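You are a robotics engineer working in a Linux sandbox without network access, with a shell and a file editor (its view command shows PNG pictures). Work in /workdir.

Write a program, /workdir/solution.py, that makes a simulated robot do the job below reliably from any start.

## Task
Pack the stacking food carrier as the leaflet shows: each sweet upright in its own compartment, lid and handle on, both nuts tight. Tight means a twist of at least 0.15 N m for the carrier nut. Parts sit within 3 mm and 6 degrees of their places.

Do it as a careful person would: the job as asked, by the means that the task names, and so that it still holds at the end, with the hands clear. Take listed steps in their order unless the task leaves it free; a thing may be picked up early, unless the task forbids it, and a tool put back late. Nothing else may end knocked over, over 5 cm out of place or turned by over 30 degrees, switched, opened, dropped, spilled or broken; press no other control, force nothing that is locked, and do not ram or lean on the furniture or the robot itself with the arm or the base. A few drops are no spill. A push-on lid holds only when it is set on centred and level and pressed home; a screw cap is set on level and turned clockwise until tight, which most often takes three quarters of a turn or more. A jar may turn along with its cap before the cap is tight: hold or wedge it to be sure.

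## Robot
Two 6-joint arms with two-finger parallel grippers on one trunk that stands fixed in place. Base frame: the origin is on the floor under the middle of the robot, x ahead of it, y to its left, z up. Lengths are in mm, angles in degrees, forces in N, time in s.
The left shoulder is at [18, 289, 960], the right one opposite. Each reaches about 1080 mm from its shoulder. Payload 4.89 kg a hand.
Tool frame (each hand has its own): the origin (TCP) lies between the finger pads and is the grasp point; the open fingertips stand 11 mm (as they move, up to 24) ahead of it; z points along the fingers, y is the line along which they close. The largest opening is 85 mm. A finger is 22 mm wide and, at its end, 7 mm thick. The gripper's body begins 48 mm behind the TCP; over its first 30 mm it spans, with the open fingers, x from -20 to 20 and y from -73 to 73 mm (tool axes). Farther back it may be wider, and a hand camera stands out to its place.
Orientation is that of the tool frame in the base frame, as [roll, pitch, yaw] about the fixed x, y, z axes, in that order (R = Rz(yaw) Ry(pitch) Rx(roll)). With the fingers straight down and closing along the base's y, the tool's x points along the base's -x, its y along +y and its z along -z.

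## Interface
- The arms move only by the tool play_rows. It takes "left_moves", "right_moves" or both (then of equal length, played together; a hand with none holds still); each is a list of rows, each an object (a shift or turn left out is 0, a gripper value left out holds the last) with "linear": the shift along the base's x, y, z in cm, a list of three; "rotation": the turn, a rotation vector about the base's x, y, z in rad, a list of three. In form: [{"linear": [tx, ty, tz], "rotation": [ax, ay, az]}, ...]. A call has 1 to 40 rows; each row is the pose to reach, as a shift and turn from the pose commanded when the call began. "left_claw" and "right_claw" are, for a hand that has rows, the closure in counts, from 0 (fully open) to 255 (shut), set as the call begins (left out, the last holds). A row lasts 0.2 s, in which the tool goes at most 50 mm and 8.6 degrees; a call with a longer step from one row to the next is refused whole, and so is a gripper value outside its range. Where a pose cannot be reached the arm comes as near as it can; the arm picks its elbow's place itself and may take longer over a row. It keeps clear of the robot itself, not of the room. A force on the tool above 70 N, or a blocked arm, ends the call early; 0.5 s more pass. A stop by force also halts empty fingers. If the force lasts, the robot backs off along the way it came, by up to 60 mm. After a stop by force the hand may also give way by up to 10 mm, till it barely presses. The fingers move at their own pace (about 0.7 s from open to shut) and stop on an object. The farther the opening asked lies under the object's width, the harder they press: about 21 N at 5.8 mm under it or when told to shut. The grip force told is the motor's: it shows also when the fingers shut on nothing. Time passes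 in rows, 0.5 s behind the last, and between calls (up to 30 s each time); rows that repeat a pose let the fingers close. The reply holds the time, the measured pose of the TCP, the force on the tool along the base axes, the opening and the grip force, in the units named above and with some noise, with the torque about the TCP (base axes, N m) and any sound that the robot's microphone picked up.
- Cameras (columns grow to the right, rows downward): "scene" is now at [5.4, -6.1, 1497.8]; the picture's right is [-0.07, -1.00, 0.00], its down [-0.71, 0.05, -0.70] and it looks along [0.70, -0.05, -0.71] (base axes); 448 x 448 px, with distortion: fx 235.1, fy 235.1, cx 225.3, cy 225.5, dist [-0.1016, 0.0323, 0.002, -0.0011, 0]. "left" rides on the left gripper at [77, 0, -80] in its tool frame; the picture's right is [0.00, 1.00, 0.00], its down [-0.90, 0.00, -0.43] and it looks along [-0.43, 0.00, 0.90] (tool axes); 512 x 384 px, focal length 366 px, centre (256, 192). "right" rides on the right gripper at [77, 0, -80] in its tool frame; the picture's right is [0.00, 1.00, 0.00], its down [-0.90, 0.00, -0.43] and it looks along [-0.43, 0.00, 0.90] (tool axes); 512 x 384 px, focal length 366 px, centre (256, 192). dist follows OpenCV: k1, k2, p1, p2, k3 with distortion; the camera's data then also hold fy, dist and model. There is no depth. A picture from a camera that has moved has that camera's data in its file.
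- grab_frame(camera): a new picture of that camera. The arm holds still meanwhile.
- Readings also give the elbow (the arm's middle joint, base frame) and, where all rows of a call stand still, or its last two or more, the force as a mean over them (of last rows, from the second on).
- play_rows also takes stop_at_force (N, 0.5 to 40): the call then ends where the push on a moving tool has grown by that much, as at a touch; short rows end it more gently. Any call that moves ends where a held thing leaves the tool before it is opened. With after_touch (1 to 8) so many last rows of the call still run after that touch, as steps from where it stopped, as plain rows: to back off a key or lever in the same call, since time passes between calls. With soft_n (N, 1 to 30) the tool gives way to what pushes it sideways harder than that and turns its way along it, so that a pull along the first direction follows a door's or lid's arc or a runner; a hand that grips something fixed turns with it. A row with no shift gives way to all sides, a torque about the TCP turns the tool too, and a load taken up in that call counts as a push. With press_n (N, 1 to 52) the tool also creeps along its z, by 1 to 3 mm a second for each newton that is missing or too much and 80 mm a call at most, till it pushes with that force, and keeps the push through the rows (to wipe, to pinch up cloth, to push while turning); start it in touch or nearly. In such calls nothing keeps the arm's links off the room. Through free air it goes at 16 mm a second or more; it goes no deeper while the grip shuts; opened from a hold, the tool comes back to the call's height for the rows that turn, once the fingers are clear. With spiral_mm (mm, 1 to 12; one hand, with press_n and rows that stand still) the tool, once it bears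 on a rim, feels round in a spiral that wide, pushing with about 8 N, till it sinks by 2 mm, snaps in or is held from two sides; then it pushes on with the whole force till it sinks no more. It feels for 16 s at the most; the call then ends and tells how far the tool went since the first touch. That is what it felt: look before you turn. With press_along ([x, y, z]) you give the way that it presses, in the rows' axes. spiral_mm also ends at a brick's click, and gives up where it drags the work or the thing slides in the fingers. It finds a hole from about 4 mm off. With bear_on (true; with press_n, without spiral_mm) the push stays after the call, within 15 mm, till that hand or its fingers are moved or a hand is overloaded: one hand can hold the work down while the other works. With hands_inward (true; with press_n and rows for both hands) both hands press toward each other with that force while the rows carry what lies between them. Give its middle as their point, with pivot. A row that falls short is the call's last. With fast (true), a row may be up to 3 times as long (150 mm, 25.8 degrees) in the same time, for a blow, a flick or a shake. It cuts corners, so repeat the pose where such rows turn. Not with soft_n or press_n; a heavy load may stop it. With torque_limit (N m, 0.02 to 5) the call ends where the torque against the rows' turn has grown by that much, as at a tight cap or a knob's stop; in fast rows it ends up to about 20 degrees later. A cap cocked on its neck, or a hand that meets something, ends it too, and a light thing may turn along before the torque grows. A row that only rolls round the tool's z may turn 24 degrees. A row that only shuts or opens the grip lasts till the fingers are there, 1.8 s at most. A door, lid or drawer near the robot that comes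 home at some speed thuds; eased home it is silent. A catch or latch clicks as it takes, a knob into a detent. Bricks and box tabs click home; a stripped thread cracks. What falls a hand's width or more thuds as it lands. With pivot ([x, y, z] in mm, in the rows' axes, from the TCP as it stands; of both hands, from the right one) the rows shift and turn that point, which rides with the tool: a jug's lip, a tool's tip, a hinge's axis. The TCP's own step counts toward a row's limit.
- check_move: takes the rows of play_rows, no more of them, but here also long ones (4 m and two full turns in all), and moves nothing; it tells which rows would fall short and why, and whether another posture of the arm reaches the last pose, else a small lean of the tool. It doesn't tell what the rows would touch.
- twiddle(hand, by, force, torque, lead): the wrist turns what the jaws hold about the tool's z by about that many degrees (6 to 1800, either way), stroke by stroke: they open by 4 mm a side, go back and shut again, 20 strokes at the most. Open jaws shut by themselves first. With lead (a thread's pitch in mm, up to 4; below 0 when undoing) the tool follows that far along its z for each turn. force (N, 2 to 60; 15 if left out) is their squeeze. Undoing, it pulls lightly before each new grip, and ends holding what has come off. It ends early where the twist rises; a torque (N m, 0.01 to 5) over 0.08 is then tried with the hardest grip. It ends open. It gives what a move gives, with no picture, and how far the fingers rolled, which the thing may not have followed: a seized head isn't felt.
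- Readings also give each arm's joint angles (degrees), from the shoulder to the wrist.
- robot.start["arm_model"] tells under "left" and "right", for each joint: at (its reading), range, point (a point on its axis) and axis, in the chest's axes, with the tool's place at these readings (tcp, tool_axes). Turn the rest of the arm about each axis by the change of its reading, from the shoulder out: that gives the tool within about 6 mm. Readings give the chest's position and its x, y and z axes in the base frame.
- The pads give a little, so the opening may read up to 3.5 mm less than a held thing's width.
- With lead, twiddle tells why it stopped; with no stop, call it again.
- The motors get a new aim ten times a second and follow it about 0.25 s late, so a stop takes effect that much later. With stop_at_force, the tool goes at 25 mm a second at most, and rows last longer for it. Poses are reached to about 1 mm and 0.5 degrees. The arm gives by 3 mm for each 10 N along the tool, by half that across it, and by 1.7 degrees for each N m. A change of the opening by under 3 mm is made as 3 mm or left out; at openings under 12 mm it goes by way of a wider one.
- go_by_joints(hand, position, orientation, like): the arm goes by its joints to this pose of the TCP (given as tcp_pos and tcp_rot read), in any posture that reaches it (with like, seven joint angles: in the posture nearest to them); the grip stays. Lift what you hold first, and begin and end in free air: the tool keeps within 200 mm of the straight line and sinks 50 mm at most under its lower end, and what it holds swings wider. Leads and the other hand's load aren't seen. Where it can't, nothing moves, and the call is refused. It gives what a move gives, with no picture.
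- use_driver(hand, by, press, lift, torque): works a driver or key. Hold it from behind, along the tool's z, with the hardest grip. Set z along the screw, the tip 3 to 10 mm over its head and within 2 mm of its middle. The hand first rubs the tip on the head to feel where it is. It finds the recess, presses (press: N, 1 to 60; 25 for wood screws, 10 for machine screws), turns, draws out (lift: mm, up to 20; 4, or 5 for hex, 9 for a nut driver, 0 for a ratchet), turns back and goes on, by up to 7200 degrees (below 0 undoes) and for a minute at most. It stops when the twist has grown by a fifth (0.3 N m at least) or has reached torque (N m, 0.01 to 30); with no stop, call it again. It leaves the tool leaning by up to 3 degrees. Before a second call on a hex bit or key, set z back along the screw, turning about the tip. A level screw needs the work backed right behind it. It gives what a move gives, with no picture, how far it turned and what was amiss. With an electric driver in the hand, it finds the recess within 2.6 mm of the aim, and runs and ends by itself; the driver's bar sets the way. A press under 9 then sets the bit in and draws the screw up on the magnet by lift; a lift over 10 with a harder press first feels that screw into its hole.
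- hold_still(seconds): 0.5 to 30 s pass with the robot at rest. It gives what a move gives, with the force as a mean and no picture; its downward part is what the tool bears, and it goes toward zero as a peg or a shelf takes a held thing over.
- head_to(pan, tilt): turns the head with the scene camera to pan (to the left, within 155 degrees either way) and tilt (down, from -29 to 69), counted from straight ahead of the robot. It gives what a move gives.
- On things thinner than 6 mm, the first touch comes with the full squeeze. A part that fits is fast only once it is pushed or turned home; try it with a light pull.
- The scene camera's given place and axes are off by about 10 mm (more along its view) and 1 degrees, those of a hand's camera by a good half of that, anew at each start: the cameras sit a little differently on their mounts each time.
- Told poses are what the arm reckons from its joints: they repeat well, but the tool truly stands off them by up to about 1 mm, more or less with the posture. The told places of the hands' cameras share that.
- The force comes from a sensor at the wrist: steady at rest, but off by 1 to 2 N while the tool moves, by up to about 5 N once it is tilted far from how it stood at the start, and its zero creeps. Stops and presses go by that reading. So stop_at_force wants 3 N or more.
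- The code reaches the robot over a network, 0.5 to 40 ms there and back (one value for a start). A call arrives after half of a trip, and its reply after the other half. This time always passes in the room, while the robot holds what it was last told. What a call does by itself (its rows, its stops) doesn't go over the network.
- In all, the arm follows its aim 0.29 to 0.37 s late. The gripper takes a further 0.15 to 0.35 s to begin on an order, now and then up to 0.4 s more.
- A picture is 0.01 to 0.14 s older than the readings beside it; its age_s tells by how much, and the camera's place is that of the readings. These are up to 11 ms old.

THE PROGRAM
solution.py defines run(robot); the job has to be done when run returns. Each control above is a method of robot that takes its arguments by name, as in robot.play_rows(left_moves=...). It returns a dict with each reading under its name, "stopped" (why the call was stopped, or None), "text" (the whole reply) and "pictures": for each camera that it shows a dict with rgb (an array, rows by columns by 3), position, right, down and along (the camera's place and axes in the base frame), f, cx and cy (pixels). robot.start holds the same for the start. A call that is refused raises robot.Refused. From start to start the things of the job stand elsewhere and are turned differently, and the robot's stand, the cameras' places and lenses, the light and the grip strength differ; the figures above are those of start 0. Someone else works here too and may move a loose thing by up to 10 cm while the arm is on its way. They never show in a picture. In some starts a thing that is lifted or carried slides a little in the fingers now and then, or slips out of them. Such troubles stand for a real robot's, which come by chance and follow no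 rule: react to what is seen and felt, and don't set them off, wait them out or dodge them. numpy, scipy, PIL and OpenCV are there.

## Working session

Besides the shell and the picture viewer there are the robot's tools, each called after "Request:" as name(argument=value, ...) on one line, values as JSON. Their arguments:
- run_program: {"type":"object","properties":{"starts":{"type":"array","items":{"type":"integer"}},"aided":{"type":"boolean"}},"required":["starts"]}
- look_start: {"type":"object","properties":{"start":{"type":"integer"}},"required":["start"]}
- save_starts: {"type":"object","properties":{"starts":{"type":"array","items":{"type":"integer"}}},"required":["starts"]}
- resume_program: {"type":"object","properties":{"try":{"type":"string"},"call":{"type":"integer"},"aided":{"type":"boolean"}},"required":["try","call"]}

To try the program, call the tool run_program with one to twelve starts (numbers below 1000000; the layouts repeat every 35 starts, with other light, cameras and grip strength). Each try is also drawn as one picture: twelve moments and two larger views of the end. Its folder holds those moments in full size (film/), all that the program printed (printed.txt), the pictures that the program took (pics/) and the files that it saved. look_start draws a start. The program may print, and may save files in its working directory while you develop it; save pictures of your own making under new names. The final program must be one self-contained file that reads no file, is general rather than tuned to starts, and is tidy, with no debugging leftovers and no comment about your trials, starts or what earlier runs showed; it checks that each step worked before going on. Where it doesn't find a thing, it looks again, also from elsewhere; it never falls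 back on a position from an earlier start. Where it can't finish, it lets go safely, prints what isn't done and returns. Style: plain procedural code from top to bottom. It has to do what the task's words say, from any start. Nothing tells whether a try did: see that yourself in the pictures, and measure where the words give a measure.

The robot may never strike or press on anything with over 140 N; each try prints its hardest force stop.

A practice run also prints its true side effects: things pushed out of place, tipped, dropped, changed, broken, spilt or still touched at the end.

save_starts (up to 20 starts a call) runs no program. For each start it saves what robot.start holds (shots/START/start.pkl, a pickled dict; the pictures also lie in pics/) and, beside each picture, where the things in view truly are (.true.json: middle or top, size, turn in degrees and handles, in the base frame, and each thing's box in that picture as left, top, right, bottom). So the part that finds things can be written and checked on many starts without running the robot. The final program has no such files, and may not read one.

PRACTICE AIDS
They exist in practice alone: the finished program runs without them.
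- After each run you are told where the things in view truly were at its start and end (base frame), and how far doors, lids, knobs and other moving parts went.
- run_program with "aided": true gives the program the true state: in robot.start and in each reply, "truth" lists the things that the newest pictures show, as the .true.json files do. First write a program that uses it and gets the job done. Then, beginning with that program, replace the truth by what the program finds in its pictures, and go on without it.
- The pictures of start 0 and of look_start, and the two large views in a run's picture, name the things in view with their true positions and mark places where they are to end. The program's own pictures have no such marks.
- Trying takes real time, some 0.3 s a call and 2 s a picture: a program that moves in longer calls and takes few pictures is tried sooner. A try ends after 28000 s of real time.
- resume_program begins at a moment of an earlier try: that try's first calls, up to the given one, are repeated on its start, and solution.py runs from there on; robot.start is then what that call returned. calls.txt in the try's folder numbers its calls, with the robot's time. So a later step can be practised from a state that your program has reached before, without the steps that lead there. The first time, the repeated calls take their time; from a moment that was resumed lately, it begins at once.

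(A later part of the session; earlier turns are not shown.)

View /workdir/tmp/m1.png

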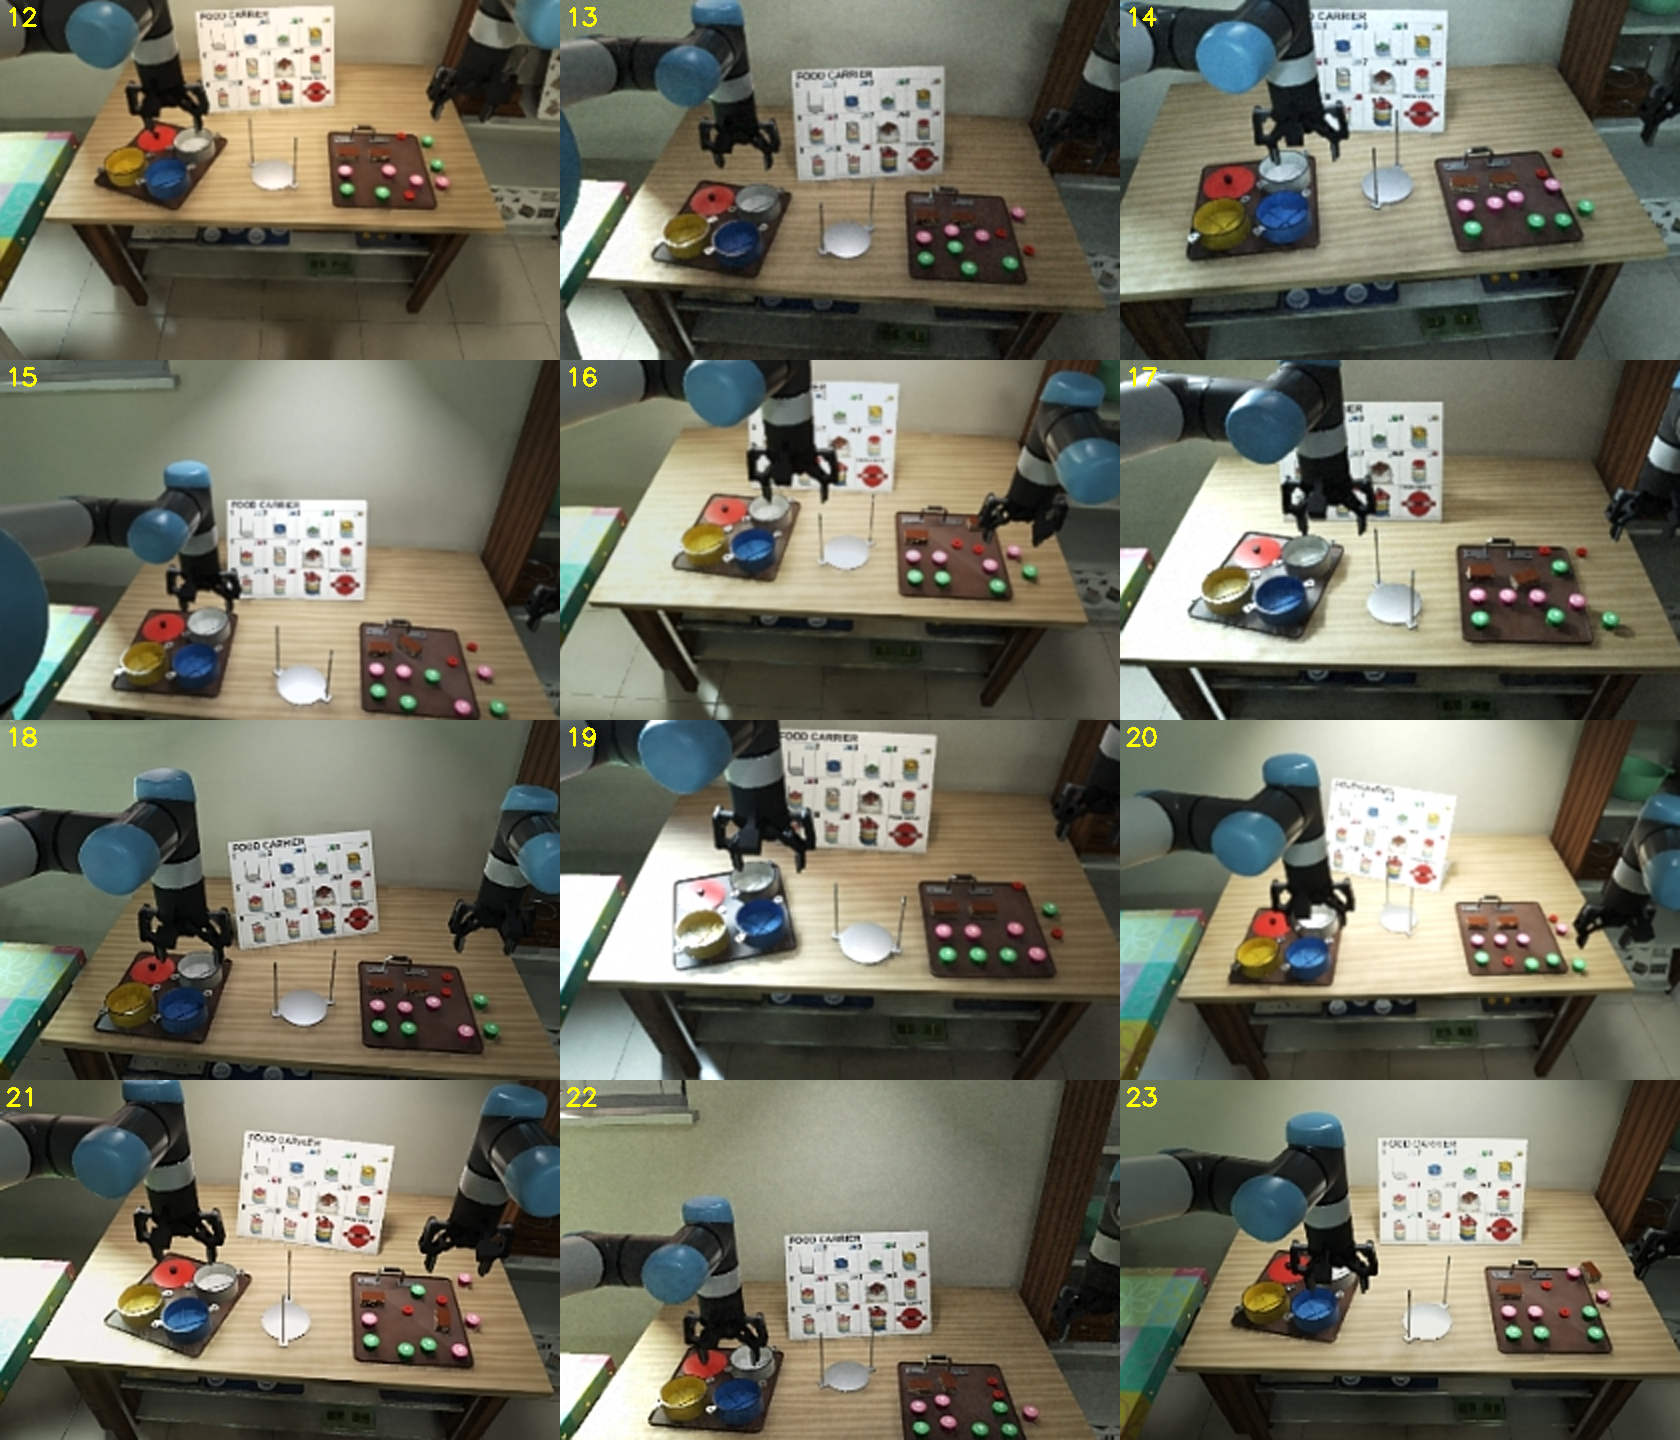

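```bash
cd /workdir; cat > tmp/lib0.py <<'E'
import numpy as np, cv2, pickle
from scipy.spatial.transform import Rotation as Rot
S={}
def note(r):
    for h in('left','right'):
        S[h]=(np.array(r[h+'_tcp_pos'],float),Rot.from_euler('xyz',r[h+'_tcp_rot'],degrees=True).as_matrix())
    S['last']=r
    return r
def down(yaw,lean=0.0):
    # lean>0: fingers point forward (away from camera side)
    return (Rot.from_euler('z',yaw,degrees=True)*Rot.from_euler('y',-lean,degrees=True)).as_matrix()@np.diag([-1.,1,-1])
def move(robot,h,p,R=None,step=45,**kw):
    p0,R0=S[h]
    if R is None:R=R0
    d=np.array(p,float)-p0; rv=Rot.from_matrix(R@R0.T).as_rotvec()
    n=int(max(1,np.ceil(np.linalg.norm(d)/step),np.ceil(np.degrees(np.linalg.norm(rv))/8)))
    rows=[{'linear':list(d*i/n/10),'rotation':list(rv*i/n)} for i in range(1,n+1)]
    r=note(robot.play_rows(**{h+'_moves':rows},**kw))
    print(h,np.round(p),'->',r[h+'_tcp_pos'],r[h+'_tcp_rot'],r['stopped'],list(r['pictures']),r['time'])
    return r
E
cat tmp/lib0.py > solution.py; cat >> solution.py <<'E'
def run(robot):
    note(robot.start)
    print([a for a in dir(robot) if not a.startswith('_')])
    r=move(robot,'left',[700,200,1000],down(0))
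    print(r['text'])
    r=robot.grab_frame(camera='left'); print(r['text'])
    move(robot,'left',[750,170,880],down(0)); robot.grab_frame(camera='left')
    move(robot,'left',[750,300,880],down(0)); robot.grab_frame(camera='left')
    move(robot,'left',[880,290,880],down(0)); robot.grab_frame(camera='left')
    move(robot,'left',[880,160,880],down(0)); robot.grab_frame(camera='left')
    move(robot,'left',[600,300,1050],down(0))
    move(robot,'right',[750,-350,1000],down(0)); robot.grab_frame(camera='right')
    move(robot,'right',[860,-330,860],down(0)); robot.grab_frame(camera='right')
    move(robot,'right',[860,-470,860],down(0)); r=robot.grab_frame(camera='right'); print(r.get('truth'))
    move(robot,'right',[720,-330,850],down(0)); robot.grab_frame(camera='right')
    move(robot,'right',[720,-300,1050],down(0))
    move(robot,'right',[820,-60,1000],down(0)); robot.grab_frame(camera='right')
    move(robot,'right',[850,-70,1080],down(0,35)); robot.grab_frame(camera='right')
    move(robot,'right',[980,-170,1020],down(0,45)); robot.grab_frame(camera='right')
    move(robot,'right',[980,20,1020],down(0,45)); robot.grab_frame(camera='right')
    move(robot,'right',[980,-170,1020],down(0,20)); robot.grab_frame(camera='right')
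    robot.grab_frame(camera='scene')
E
```

```text
(no output)
```

Request:
run_program(starts=[0], aided=true)

```text
start 0: the program ran to its end; ended at 29 s after 31 calls; force stops 0; side effects: none; picture: runs/004_start0/film.png
truly, at the start (base frame, mm): carrier frame middle [865.0, -50.0, 803.0], turned -179.0 degrees; blue carrier tin middle [747.0, 167.0, 746.0], turned -48.0 degrees; yellow carrier tin middle [754.0, 299.0, 746.0], turned -48.0 degrees; white carrier tin middle [890.0, 159.0, 746.0], turned -48.0 degrees; carrier lid middle [898.0, 291.0, 738.0], turned -93.0 degrees; carrier handle middle [916.0, -311.0, 751.0], turned -90.0 degrees; green jelly mould middle [693.0, -247.0, 738.0], turned -90.0 degrees; green jelly mould middle [693.0, -313.0, 738.0], turned -90.0 degrees; green jelly mould middle [693.0, -379.0, 738.0], turned -90.0 degrees; green jelly mould middle [693.0, -445.0, 738.0], turned -90.0 degrees; pink jelly mould middle [761.0, -247.0, 738.0], turned -90.0 degrees; pink jelly mould middle [774.0, -309.0, 738.0], turned 83.0 degrees; pink jelly mould middle [761.0, -379.0, 738.0], turned -90.0 degrees; pink jelly mould middle [861.0, -507.0, 734.0], turned 95.0 degrees; layer cake middle [838.0, -261.0, 737.0], turned -90.0 degrees; layer cake middle [833.0, -374.0, 737.0], turned 37.0 degrees
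truly, at the end (base frame, mm): carrier frame middle [865.0, -50.0, 803.0], turned -179.0 degrees; blue carrier tin middle [747.0, 167.0, 746.0], turned -48.0 degrees; yellow carrier tin middle [754.0, 299.0, 746.0], turned -48.0 degrees; white carrier tin middle [890.0, 159.0, 746.0], turned -48.0 degrees; carrier lid middle [898.0, 291.0, 738.0], turned -93.0 degrees; carrier handle middle [916.0, -311.0, 751.0], turned -90.0 degrees; green jelly mould middle [693.0, -247.0, 738.0], turned -90.0 degrees; green jelly mould middle [693.0, -313.0, 738.0], turned -90.0 degrees; pink jelly mould middle [761.0, -247.0, 738.0], turned -90.0 degrees; layer cake middle [838.0, -261.0, 737.0], turned -90.0 degrees; carrier leaflet middle [1141.0, -94.0, 853.0], turned -97.0 degrees; brown sweets tray middle [798.0, -346.0, 726.0], turned -90.0 degrees; brown tin tray middle [822.0, 229.0, 726.0], turned -93.0 degrees
[724.0, 768.0]}, {'name': 'white carrier tin', 'centre': [890.0, 159.0, 746.0], 'size': [160.0, 114.0, 44.0], 'yaw': -48.0, 'tilt': 0, 'foot_top_z': [724.0, 768.0]}, {'name': 'carrier lid', 'centre': [898.0, 291.0, 738.0], 'size': [117.0, 117.0, 28.0], 'yaw': -93.0, 'tilt': 0, 'foot_top_z': [724.0, 752.0]}, {'name': 'carrier handle', 'centre': [916.0, -311.0, 751.0], 'size': [164.0, 22.0, 55.0], 'yaw': -90.0, 'tilt': 0, 'foot_top_z': [724.0, 779.0]}, {'name': 'green jelly mould', 'centre': [693.0, -247.0, 738.0], 'size': [36.0, 36.0, 28.0], 'yaw': -90.0, 'tilt': 0, 'foot_top_z': [724.0, 752.0]}, {'name': 'green jelly mould', 'centre': [693.0, -313.0, 738.0], 'size': [36.0, 36.0, 28.0], 'yaw': -90.0, 'tilt': 0, 'foot_top_z': [724.0, 752.0]}, {'name': 'green jelly mould', 'centre': [693.0, -379.0, 738.0], 'size': [36.0, 36.0, 28.0], 'yaw': -90.0, 'tilt': 0, 'foot_top_z':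 [724.0, 752.0]}, {'name': 'green jelly mould', 'centre': [693.0, -445.0, 738.0], 'size': [36.0, 36.0, 28.0], 'yaw': -90.0, 'tilt': 0, 'foot_top_z': [724.0, 752.0]}, {'name': 'pink jelly mould', 'centre': [761.0, -247.0, 738.0], 'size': [36.0, 36.0, 28.0], 'yaw': -90.0, 'tilt': 0, 'foot_top_z': [724.0, 752.0]}, {'name': 'pink jelly mould', 'centre': [774.0, -309.0, 738.0], 'size': [36.0, 36.0, 28.0], 'yaw': 83.0, 'tilt': 0, 'foot_top_z': [724.0, 752.0]}, {'name': 'pink jelly mould', 'centre': [761.0, -379.0, 738.0], 'size': [36.0, 36.0, 28.0], 'yaw': -90.0, 'tilt': 0, 'foot_top_z': [724.0, 752.0]}, {'name': 'pink jelly mould', 'centre': [861.0, -507.0, 734.0], 'size': [36.0, 36.0, 28.0], 'yaw': 95.0, 'tilt': 0, 'foot_top_z': [720.0, 748.0]}, {'name': 'layer cake', 'centre': [838.0, -261.0, 737.0], 'size': [60.0, 32.0, 25.0], 'yaw': -90.0, 'tilt': 0, 'foot_top_z': [724.0, 749.0]}, {'name': 'layer cake', 'centre': [833.0, -374.0, 737.0], 'size': [60.0, 32.0, 25.0], 'yaw': 37.0, 'tilt': 0, 'foot_top_z': [724.0, 749.0]}]
right [ 720 -330  850] -> [720.3, -329.4, 849.2] [-179.9, 0.0, 180.0] None [] 17.4
right [ 720 -300 1050] -> [719.9, -299.6, 1049.9] [180.0, -0.1, 180.0] None [] 19.1
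right [ 820  -60 1000] -> [819.4, -60.6, 999.6] [-179.9, -0.2, -180.0] None [] 21.1
right [ 850  -70 1080] -> [850.8, -69.9, 1080.7] [179.8, 35.0, -180.0] None [] 22.8
right [ 980 -170 1020] -> [979.6, -169.4, 1020.2] [179.8, 45.3, 180.0] None [] 25.2
right [ 980   20 1020] -> [979.5, 20.4, 1020.3] [180.0, 44.7, 179.5] None [] 26.9
right [ 980 -170 1020] -> [980.4, -170.2, 1020.0] [179.8, 20.0, -179.9] None [] 28.7
```

```bash
cd /workdir; ls runs/004_start0 runs/004_start0/*/; head -c 3500 runs/004_start0/printed.txt; cat runs/004_start0/calls.txt | head
```

```text
runs/004_start0:
calls.txt
film
film.png
pics
printed.txt
solution.py

runs/004_start0/film/:
00_0s.png
01_7s.png
02_7s.png
03_13s.png
04_13s.png
05_19s.png
06_19s.png
07_25s.png
08_25s.png
09_29s.png
10_29s.png
11_29s.png

runs/004_start0/pics/:
000_left.json
000_left.png
000_right.json
000_right.png
000_scene.json
000_scene.png
002_left.json
002_left.png
004_left.json
004_left.png
006_left.json
006_left.png
009_left.json
009_left.png
011_left.json
011_left.png
015_right.json
015_right.png
017_right.json
017_right.png
019_right.json
019_right.png
021_right.json
021_right.png
025_right.json
025_right.png
027_right.json
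027_right.png
030_right.json
030_right.png
032_right.json
032_right.png
034_right.json
034_right.png
035_scene.json
035_scene.png
['Refused', 'start']
left [ 700  200 1000] -> [699.7, 199.9, 999.6] [-179.9, -0.2, -180.0] None [] 1.5
time: 1.5
left_tcp_pos: [699.7, 199.9, 999.6]
left_tcp_rot: [-179.9, -0.2, -180.0]
left_force: [-0.4, 0.0, 0.1]
left_wrist_torque: [-0.01, -0.08, 0.01]
left_gripper_width: 85.1
left_gripper_force: 0.1
left_joint angles: [7.5, 25.8, 0.0, 79.1, 104.7, 89.8, 7.5]
left_elbow: [242.1, 389.0, 1343.1]
right_tcp_pos: [494.2, -360.8, 985.8]
right_tcp_rot: [180.0, 0.0, -180.0]
right_force: [-0.1, 0.3, 0.2]
right_wrist_torque: [-0.04, 0.0, 0.0]
right_gripper_width: 85.1
right_gripper_force: 0.0
right_joint angles: [-10.0, -5.8, 0.0, 119.1, 113.3, 90.0, -10.0]
right_elbow: [19.2, -406.0, 1383.2]
left joints allow a turn about the tool's z of: [180.0, -160.0]
chest position: [-0.0, 0.1, 959.9]
chest axes: [[1.0, 0.0, 0.0001], [0.0, 1.0, 0.0], [-0.0001, 0.0, 1.0]]
head pan, tilt: [-3.8, 45.4]
taken
left [750 170 880] -> [750.3, 169.4, 880.6] [179.9, 0.0, -180.0] None [] 2.8
left [750 300 880] -> [750.3, 299.9, 879.8] [180.0, 0.1, -180.0] None [] 4.9
left [880 290 880] -> [879.6, 291.0, 880.3] [180.0, 0.1, -180.0] None [] 7.1
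left [880 160 880] -> [879.6, 159.1, 879.8] [179.9, 0.1, -180.0] None [] 8.5
left [ 600  300 1050] -> [600.3, 300.7, 1049.9] [-179.9, 0.3, 180.0] None [] 10.9
right [ 750 -350 1000] -> [750.7, -349.9, 1000.2] [-179.9, -0.2, 180.0] None [] 12.8
right [ 860 -330  860] -> [859.1, -329.7, 859.9] [-179.9, -0.2, 180.0] None [] 14.2
right [ 860 -470  860] -> [860.0, -470.8, 860.2] [179.8, 0.5, -179.9] None [] 15.7
[{'name': 'carrier frame', 'centre': [865.0, -50.0, 803.0], 'size': [162.0, 120.0, 166.0], 'yaw': -179.0, 'tilt': 0, 'foot_top_z': [720.0, 885.0]}, {'name': 'blue carrier tin', 'centre': [747.0, 167.0, 746.0], 'size': [160.0, 114.0, 44.0], 'yaw': -48.0, 'tilt': 0, 'foot_top_z': [724.0, 768.0]}, {'name': 'yellow carrier tin', 'centre': [754.0, 299.0, 746.0], 'size': [160.0, 114.0, 44.0], 'yaw': -48.0, 'tilt': 0, 'foot_top_z': [724.0, 768.0]}, {'name': 'white carrier tin', 'centre': [890.0, 159.0, 746.0], 'size': [160.0, 114.0, 44.0], 'yaw': -48.0, 'tilt': 0, 'foot_top_z': [724.0, 768.0]}, {'name': 'carrier lid', 'centre': [898.0, 291.0, 738.0], 'size': [117.0, 117.0, 28.0], 'yaw': -93.0, 'tilt': 0, 'foot_top_z': [724.0, 752.0]}, {'name': 'carrier handle', 'centre': [916.0, -311.0, 751.0], 'size': [164.0, 22.0, 55.0], 'yaw': -90.0, 'tilt': 0, 'foot_top_z': [724.0, 779.0]}, {'name': 'green jelly mould', 'centre': [693.0, -247.0, 738.0], 'size': [36.0, 36.0, 28.0], 'yaw': -90.0, 'tilt': 0, 'foot_top_z': [724.0, 752.0]}, {'name': 'green jelly mould', 'centre': [693.0, -313.0, 738.0], 'size': [36.0, 36.0, 28.0], 'yaw': -90.0, 'tilt': 0, 'foot_top_z': [724.0, 752.0]}, {'name': 'green jelly mould', 'centre': [693.0, -379.0, 738.0], 'size': [36.0, 36.0, 28.0], 'yaw': -90.0, 'tilt': 0, 'foot_top_z': [724.0, 752.0]}, {'name': 'green jelly mould', 'centre': [693.0, -445.0, 738.0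], 'size': [36.0, 36.0, 28.0], 'yaw': -90.0, 'tilt': 0, 'foot_top_z': [724.0, 752.0]}, {'name': 'pink jelly mould', 'centre': [761.0, -247.0, 738.0], 'size': [36.0, 36.0, 28.0], 'yaw': -90.0, 'tilt': 0, 'foot_top_z': [724.0, 752.0]}, {'name': 'pink jelly mould', 'centre': [774.0, -309.0, 738.0], 'size': [36.0, 36.0, 28.0], 'yaw': 83.0, 'tilt': 0, 'foot_top_z': [724.0, 752.0]}, {'name': 'pink jelly mould', 'centre': [761.0, -379.0, 738.0], 'size': [36.0, 36.0, 28.0], 'yaw': -90.0, 'tilt': 0, 'foot_top_z': [724.0, 752.0]}, {'name': 'pink jelly mould', 'centre': [8611 1.5 s play_rows
2 1.5 s grab_frame
3 2.8 s play_rows
4 2.8 s grab_frame
5 4.9 s play_rows
6 5.0 s grab_frame
7 7.1 s play_rows
8 7.1 s grab_frame
9 8.5 s play_rows
10 8.6 s grab_frame
```

View /workdir/runs/004_start0/film.png

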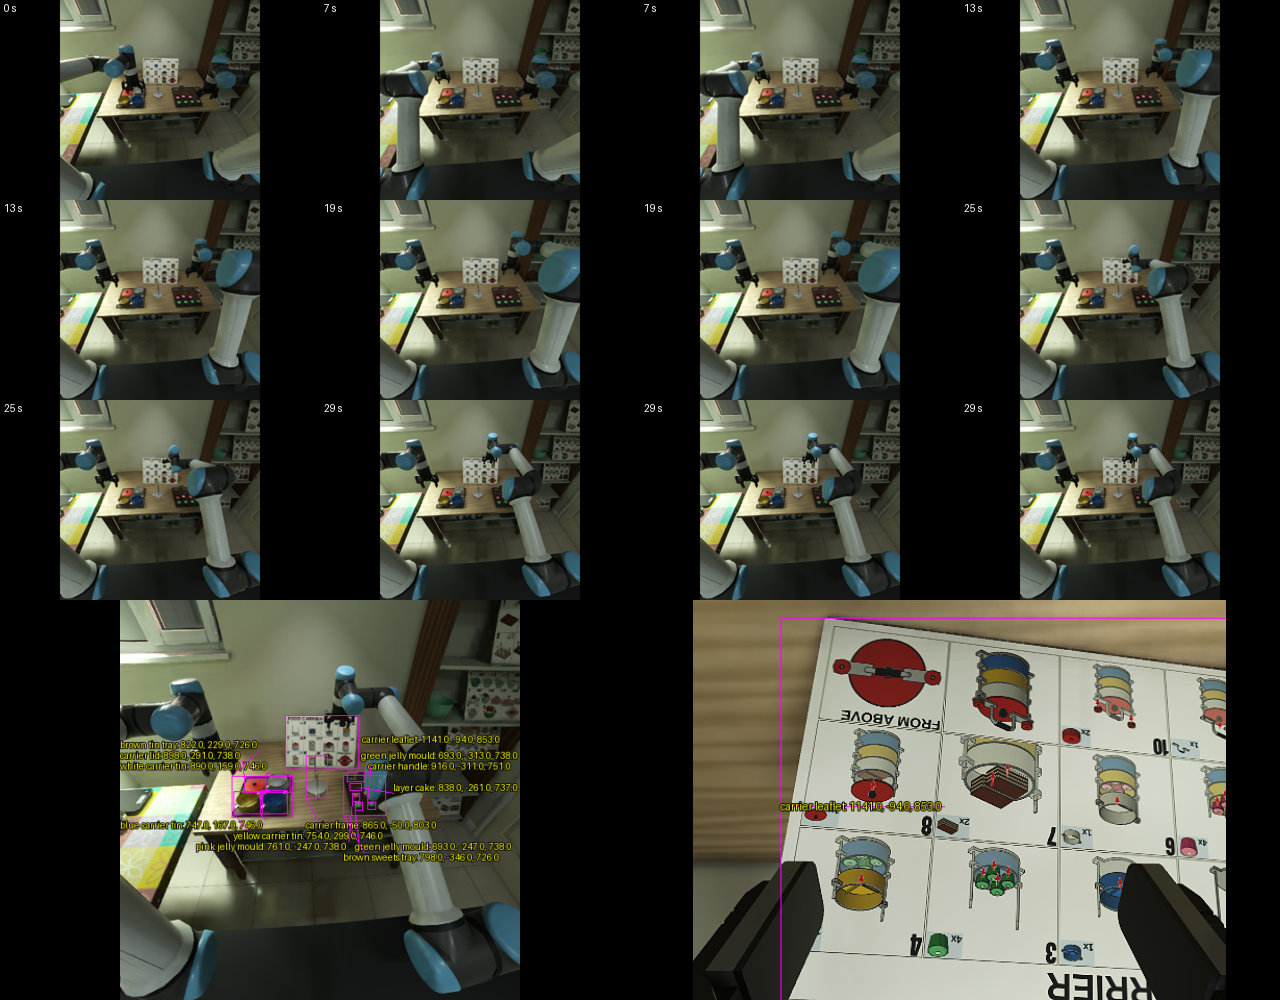

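```bash
cd /workdir; cat > tmp/sheet.py <<'E'
import sys,cv2,numpy as np,glob
# sheet.py out scale cols files...
out,sc,cols=sys.argv[1],float(sys.argv[2]),int(sys.argv[3])
ims=[]
for f in sys.argv[4:]:
    im=cv2.imread(f)
    if 'scene' not in f and 'film' not in f: im=im[::-1,::-1]
    if im.shape[:2]!=(384,512):
        k=min(384/im.shape[0],512/im.shape[1]); t=cv2.resize(im,None,fx=k,fy=k); im=np.zeros((384,512,3),np.uint8); im[:t.shape[0],:t.shape[1]]=t
    im=cv2.resize(im,None,fx=sc,fy=sc,interpolation=cv2.INTER_CUBIC if sc>1 else cv2.INTER_AREA).copy()
    cv2.putText(im,f.split('/')[-1][:-4],(3,14),0,0.5,(0,255,255),1)
    ims.append(im)
while len(ims)%cols: ims.append(np.zeros_like(ims[0]))
cv2.imwrite(out,np.vstack([np.hstack(ims[i:i+cols]) for i in range(0,len(ims),cols)]))
E
P=runs/004_start0/pics; python3 tmp/sheet.py tmp/a.png 1.8 2 $P/027_right.png $P/030_right.png $P/032_right.png $P/034_right.png;  python3 tmp/sheet.py tmp/b.png 1.6 2 $P/004_left.png $P/006_left.png $P/009_left.png $P/011_left.png; python3 tmp/sheet.py tmp/c.png 1.6 2 $P/017_right.png $P/019_right.png $P/021_right.png $P/025_right.png
```

```text
(no output)
```

View /workdir/tmp/a.png

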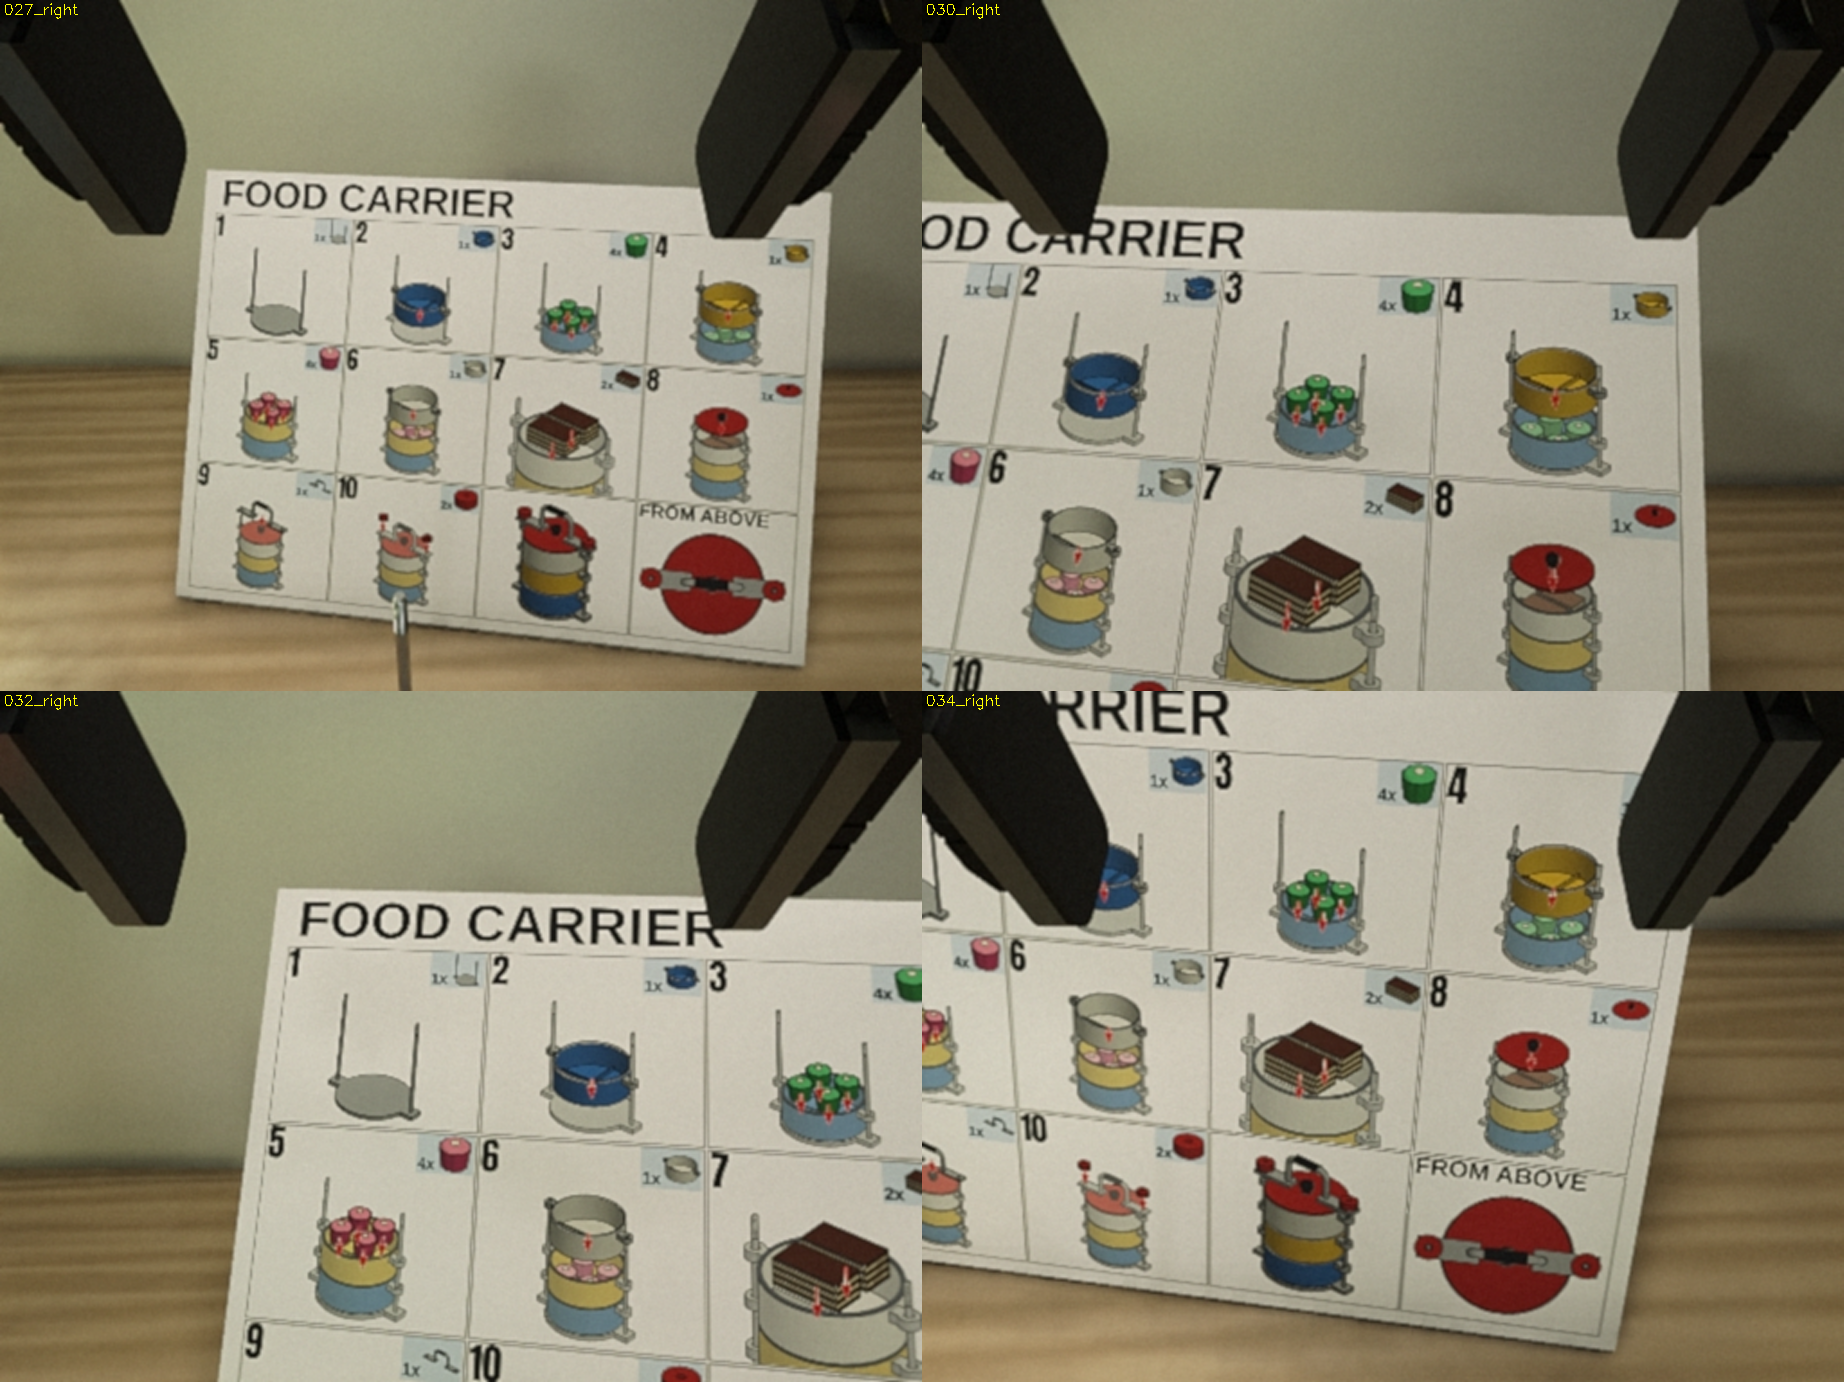

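View /workdir/tmp/b.png

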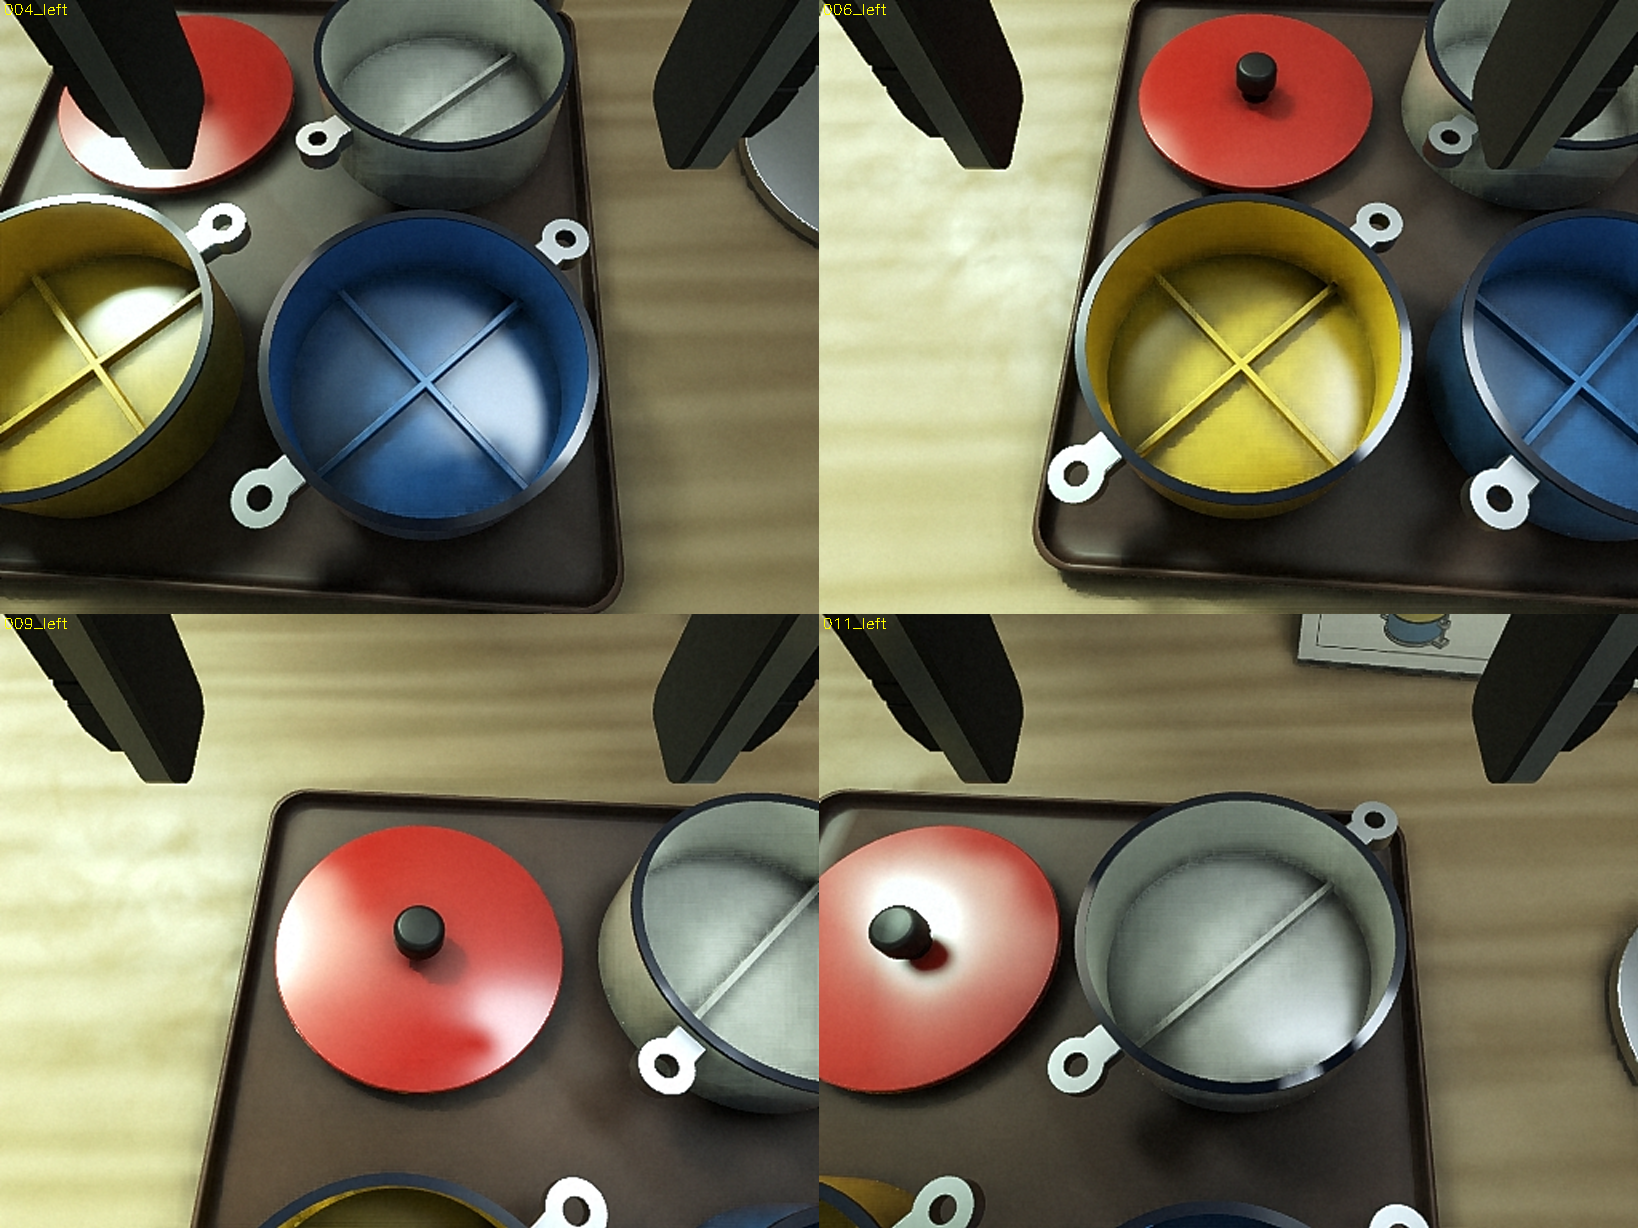

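View /workdir/tmp/c.png

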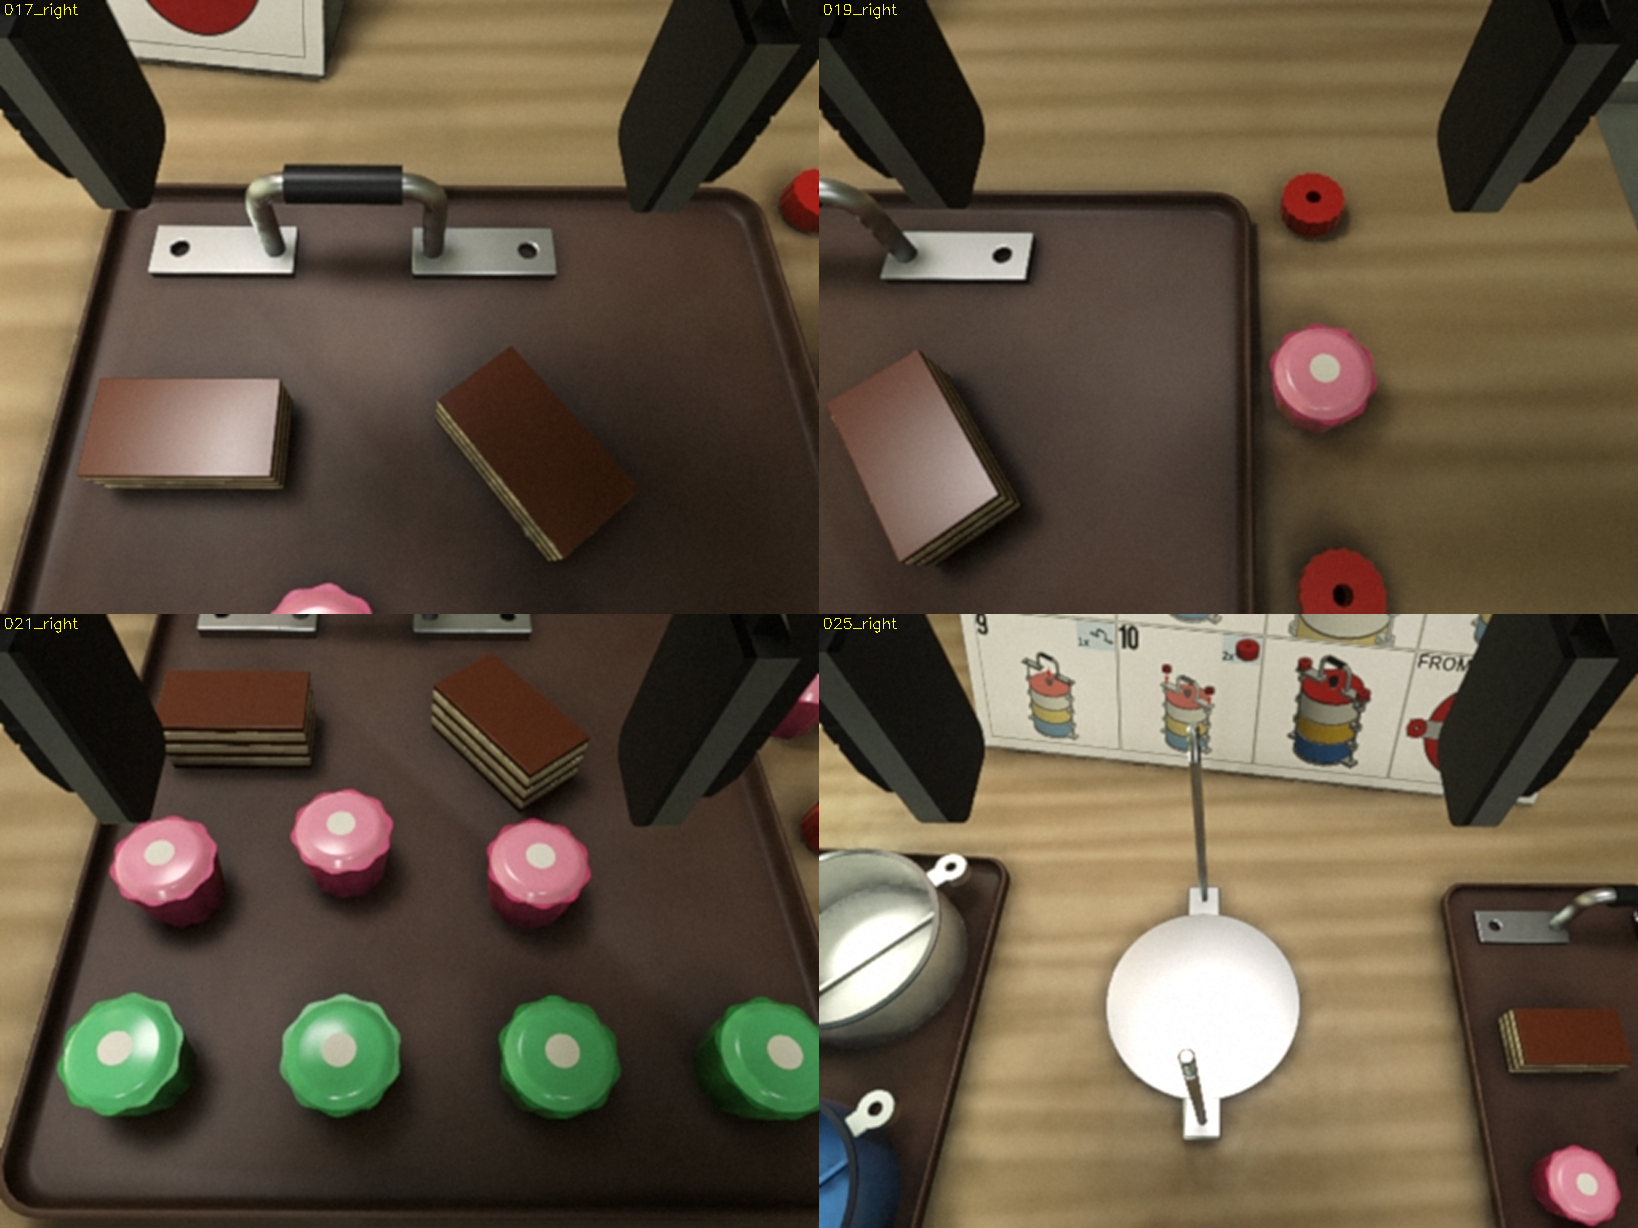

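```bash
cd /workdir; cat >> tmp/lib0.py <<'E'
SH=[]
def shot(robot,h,tag=''):
    r=note(robot.grab_frame(camera=h)); p=dict(r['pictures'][h]); p['tag']=tag; p['hand']=h
    p['tcp']={k:S[k] for k in('left','right')}; p['width']={k:r[k+'_gripper_width'] for k in('left','right')}; p['truth']=r.get('truth')
    SH.append(p); return p
def dump(): pickle.dump(SH,open('shots.pkl','wb'))
def claw(robot,h,c,n=5):
    r=note(robot.play_rows(**{h+'_moves':[{}]*n,h+'_claw':int(c)}))
    print('claw',h,c,r[h+'_gripper_width'],r[h+'_gripper_force'],r[h+'_force'],r['time'],r['stopped']); return r
E
cat tmp/lib0.py > solution.py; cat >> solution.py <<'E'
def aim(robot,h,tgt,dist,yaw,lean,tag):
    R=down(yaw,lean); al=R@np.array([-.33,0,.944]); cam=np.array(tgt)-al*dist
    move(robot,h,cam-R@np.array([77,0,-80]),R); shot(robot,h,tag)
def run(robot):
    note(robot.start)
    T=[800,200,768]
    for d,y,l in [(330,0,0),(330,80,0),(330,-80,0),(250,-130,-10),(240,-45,-15),(300,0,25),(330,0,-25)]:
        aim(robot,'left',T,d,y,l,'calL')
    aim(robot,'left',[747,167,760],190,42,-12,'tin')
    aim(robot,'left',[747,167,750],200,20,40,'tinside')
    aim(robot,'left',[720,190,765],200,20,62,'tinside')
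    move(robot,'left',[700,250,950],down(0,30))
    aim(robot,'left',[898,291,735],260,-80,20,'lid')
    aim(robot,'left',[898,291,735],220,-80,45,'lidside')
    move(robot,'left',[800,350,1000],down(-40,20))
    move(robot,'left',[600,250,1050],down(0))
    T=[760,-340,750]
    for d,y,l in [(330,0,0),(330,-80,0),(330,80,0),(250,130,-10),(220,45,-15),(300,0,25),(330,0,-25)]:
        aim(robot,'right',T,d,y,l,'calR')
    aim(robot,'right',[693,-313,740],200,0,40,'jside')
    aim(robot,'right',[693,-313,752],190,0,63,'jside')
    move(robot,'right',[650,-330,900],down(0,30))
    aim(robot,'right',[916,-311,740],240,0,0,'handle')
    aim(robot,'right',[916,-311,750],240,0,45,'handleside')
    aim(robot,'right',[916,-330,750],260,80,10,'handle')
    aim(robot,'right',[810,-500,730],260,80,10,'nut')
    aim(robot,'right',[810,-500,730],170,80,45,'nutside')
    aim(robot,'right',[810,-500,730],170,0,0,'nut')
    move(robot,'right',[750,-400,1000],down(0,0))
    aim(robot,'right',[865,-50,860],260,80,0,'frame')
    aim(robot,'right',[865,-50,860],260,0,0,'frame')
    move(robot,'right',[750,-300,1000],down(70,30))
    aim(robot,'right',[865,-50,810],290,80,55,'frameside')
    aim(robot,'right',[795,-50,870],170,70,60,'rodtip')
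    move(robot,'right',[700,-300,1000],down(70,30))
    move(robot,'right',[560,-130,1080],down(90,64.5))
    move(robot,'left',[560,80,1000],down(0)); shot(robot,'right','grip')
    move(robot,'left',[560,80,1000],down(90)); shot(robot,'right','grip')
    for c in (70,140,180,255):
        claw(robot,'left',c); shot(robot,'right','grip')
    move(robot,'left',[560,80,1000],down(0)); shot(robot,'right','grip')
    for c in (220,200,160,150,140,130,120,100,80,60,40,20,0): claw(robot,'left',c,1)
    dump()
E
```

```text
(no output)
```

Request:
run_program(starts=[0], aided=true)

```text
start 0: the program crashed; ended at 2 s after 2 calls; force stops 0; side effects: none; picture: runs/005_start0/film.png
truly, at the start (base frame, mm): carrier frame middle [865.0, -50.0, 803.0], turned -179.0 degrees; blue carrier tin middle [747.0, 167.0, 746.0], turned -48.0 degrees; yellow carrier tin middle [754.0, 299.0, 746.0], turned -48.0 degrees; white carrier tin middle [890.0, 159.0, 746.0], turned -48.0 degrees; carrier lid middle [898.0, 291.0, 738.0], turned -93.0 degrees; carrier handle middle [916.0, -311.0, 751.0], turned -90.0 degrees; green jelly mould middle [693.0, -247.0, 738.0], turned -90.0 degrees; green jelly mould middle [693.0, -313.0, 738.0], turned -90.0 degrees; green jelly mould middle [693.0, -379.0, 738.0], turned -90.0 degrees; green jelly mould middle [693.0, -445.0, 738.0], turned -90.0 degrees; pink jelly mould middle [761.0, -247.0, 738.0], turned -90.0 degrees; pink jelly mould middle [774.0, -309.0, 738.0], turned 83.0 degrees; pink jelly mould middle [761.0, -379.0, 738.0], turned -90.0 degrees; pink jelly mould middle [861.0, -507.0, 734.0], turned 95.0 degrees; layer cake middle [838.0, -261.0, 737.0], turned -90.0 degrees; layer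 cake middle [833.0, -374.0, 737.0], turned 37.0 degrees
truly, at the end (base frame, mm): carrier frame middle [865.0, -50.0, 803.0], turned -179.0 degrees; blue carrier tin middle [747.0, 167.0, 746.0], turned -48.0 degrees; yellow carrier tin middle [754.0, 299.0, 746.0], turned -48.0 degrees; white carrier tin middle [890.0, 159.0, 746.0], turned -48.0 degrees; carrier lid middle [898.0, 291.0, 738.0], turned -93.0 degrees; carrier handle middle [916.0, -311.0, 751.0], turned -90.0 degrees; green jelly mould middle [693.0, -247.0, 738.0], turned -90.0 degrees; green jelly mould middle [693.0, -313.0, 738.0], turned -90.0 degrees; green jelly mould middle [693.0, -379.0, 738.0], turned -90.0 degrees; green jelly mould middle [693.0, -445.0, 738.0], turned -90.0 degrees; pink jelly mould middle [761.0, -247.0, 738.0], turned -90.0 degrees; pink jelly mould middle [774.0, -309.0, 738.0], turned 83.0 degrees; pink jelly mould middle [761.0, -379.0, 738.0], turned -90.0 degrees; pink jelly mould middle [861.0, -507.0, 734.0], turned 95.0 degrees; layer cake middle [838.0, -261.0, 737.0], turned -90.0 degrees; layer cake middle [833.0, -374.0, 737.0], turned 37.0 degrees
left [ 768.  200. 1000.] -> [768.2, 199.6, 999.4] [-179.9, -0.1, 180.0] None [] 1.9
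Traceback (most recent call last):
  File "solution.py", line 37, in run
    aim(robot,'left',T,d,y,l,'calL')
    ~~~^^^^^^^^^^^^^^^^^^^^^^^^^^^^^
  File "solution.py", line 32, in aim
    move(robot,h,cam-R@np.array([77,0,-80]),R); shot(robot,h,tag)
                                                ~~~~^^^^^^^^^^^^^
  File "solution.py", line 23, in shot
    r=note(robot.grab_frame(camera=h)); p=dict(r['pictures'][h]); p['tag']=tag; p['hand']=h
  File "solution.py", line 6, in note
    S[h]=(np.array(r[h+'_tcp_pos'],float),Rot.from_euler('xyz',r[h+'_tcp_rot'],degrees=True).as_matrix())
                   ~^^^^^^^^^^^^^^
KeyError: 'left_tcp_pos'
```

```bash
cd /workdir; for f in solution.py tmp/lib0.py; do sed -i "s/r=note(robot.grab_frame(camera=h)); p=dict/r=robot.grab_frame(camera=h); p=dict/; s/p\['width'\]={k:r\[k/p['width']={k:S['last'][k/" $f; done
```

```text
(no output)
```

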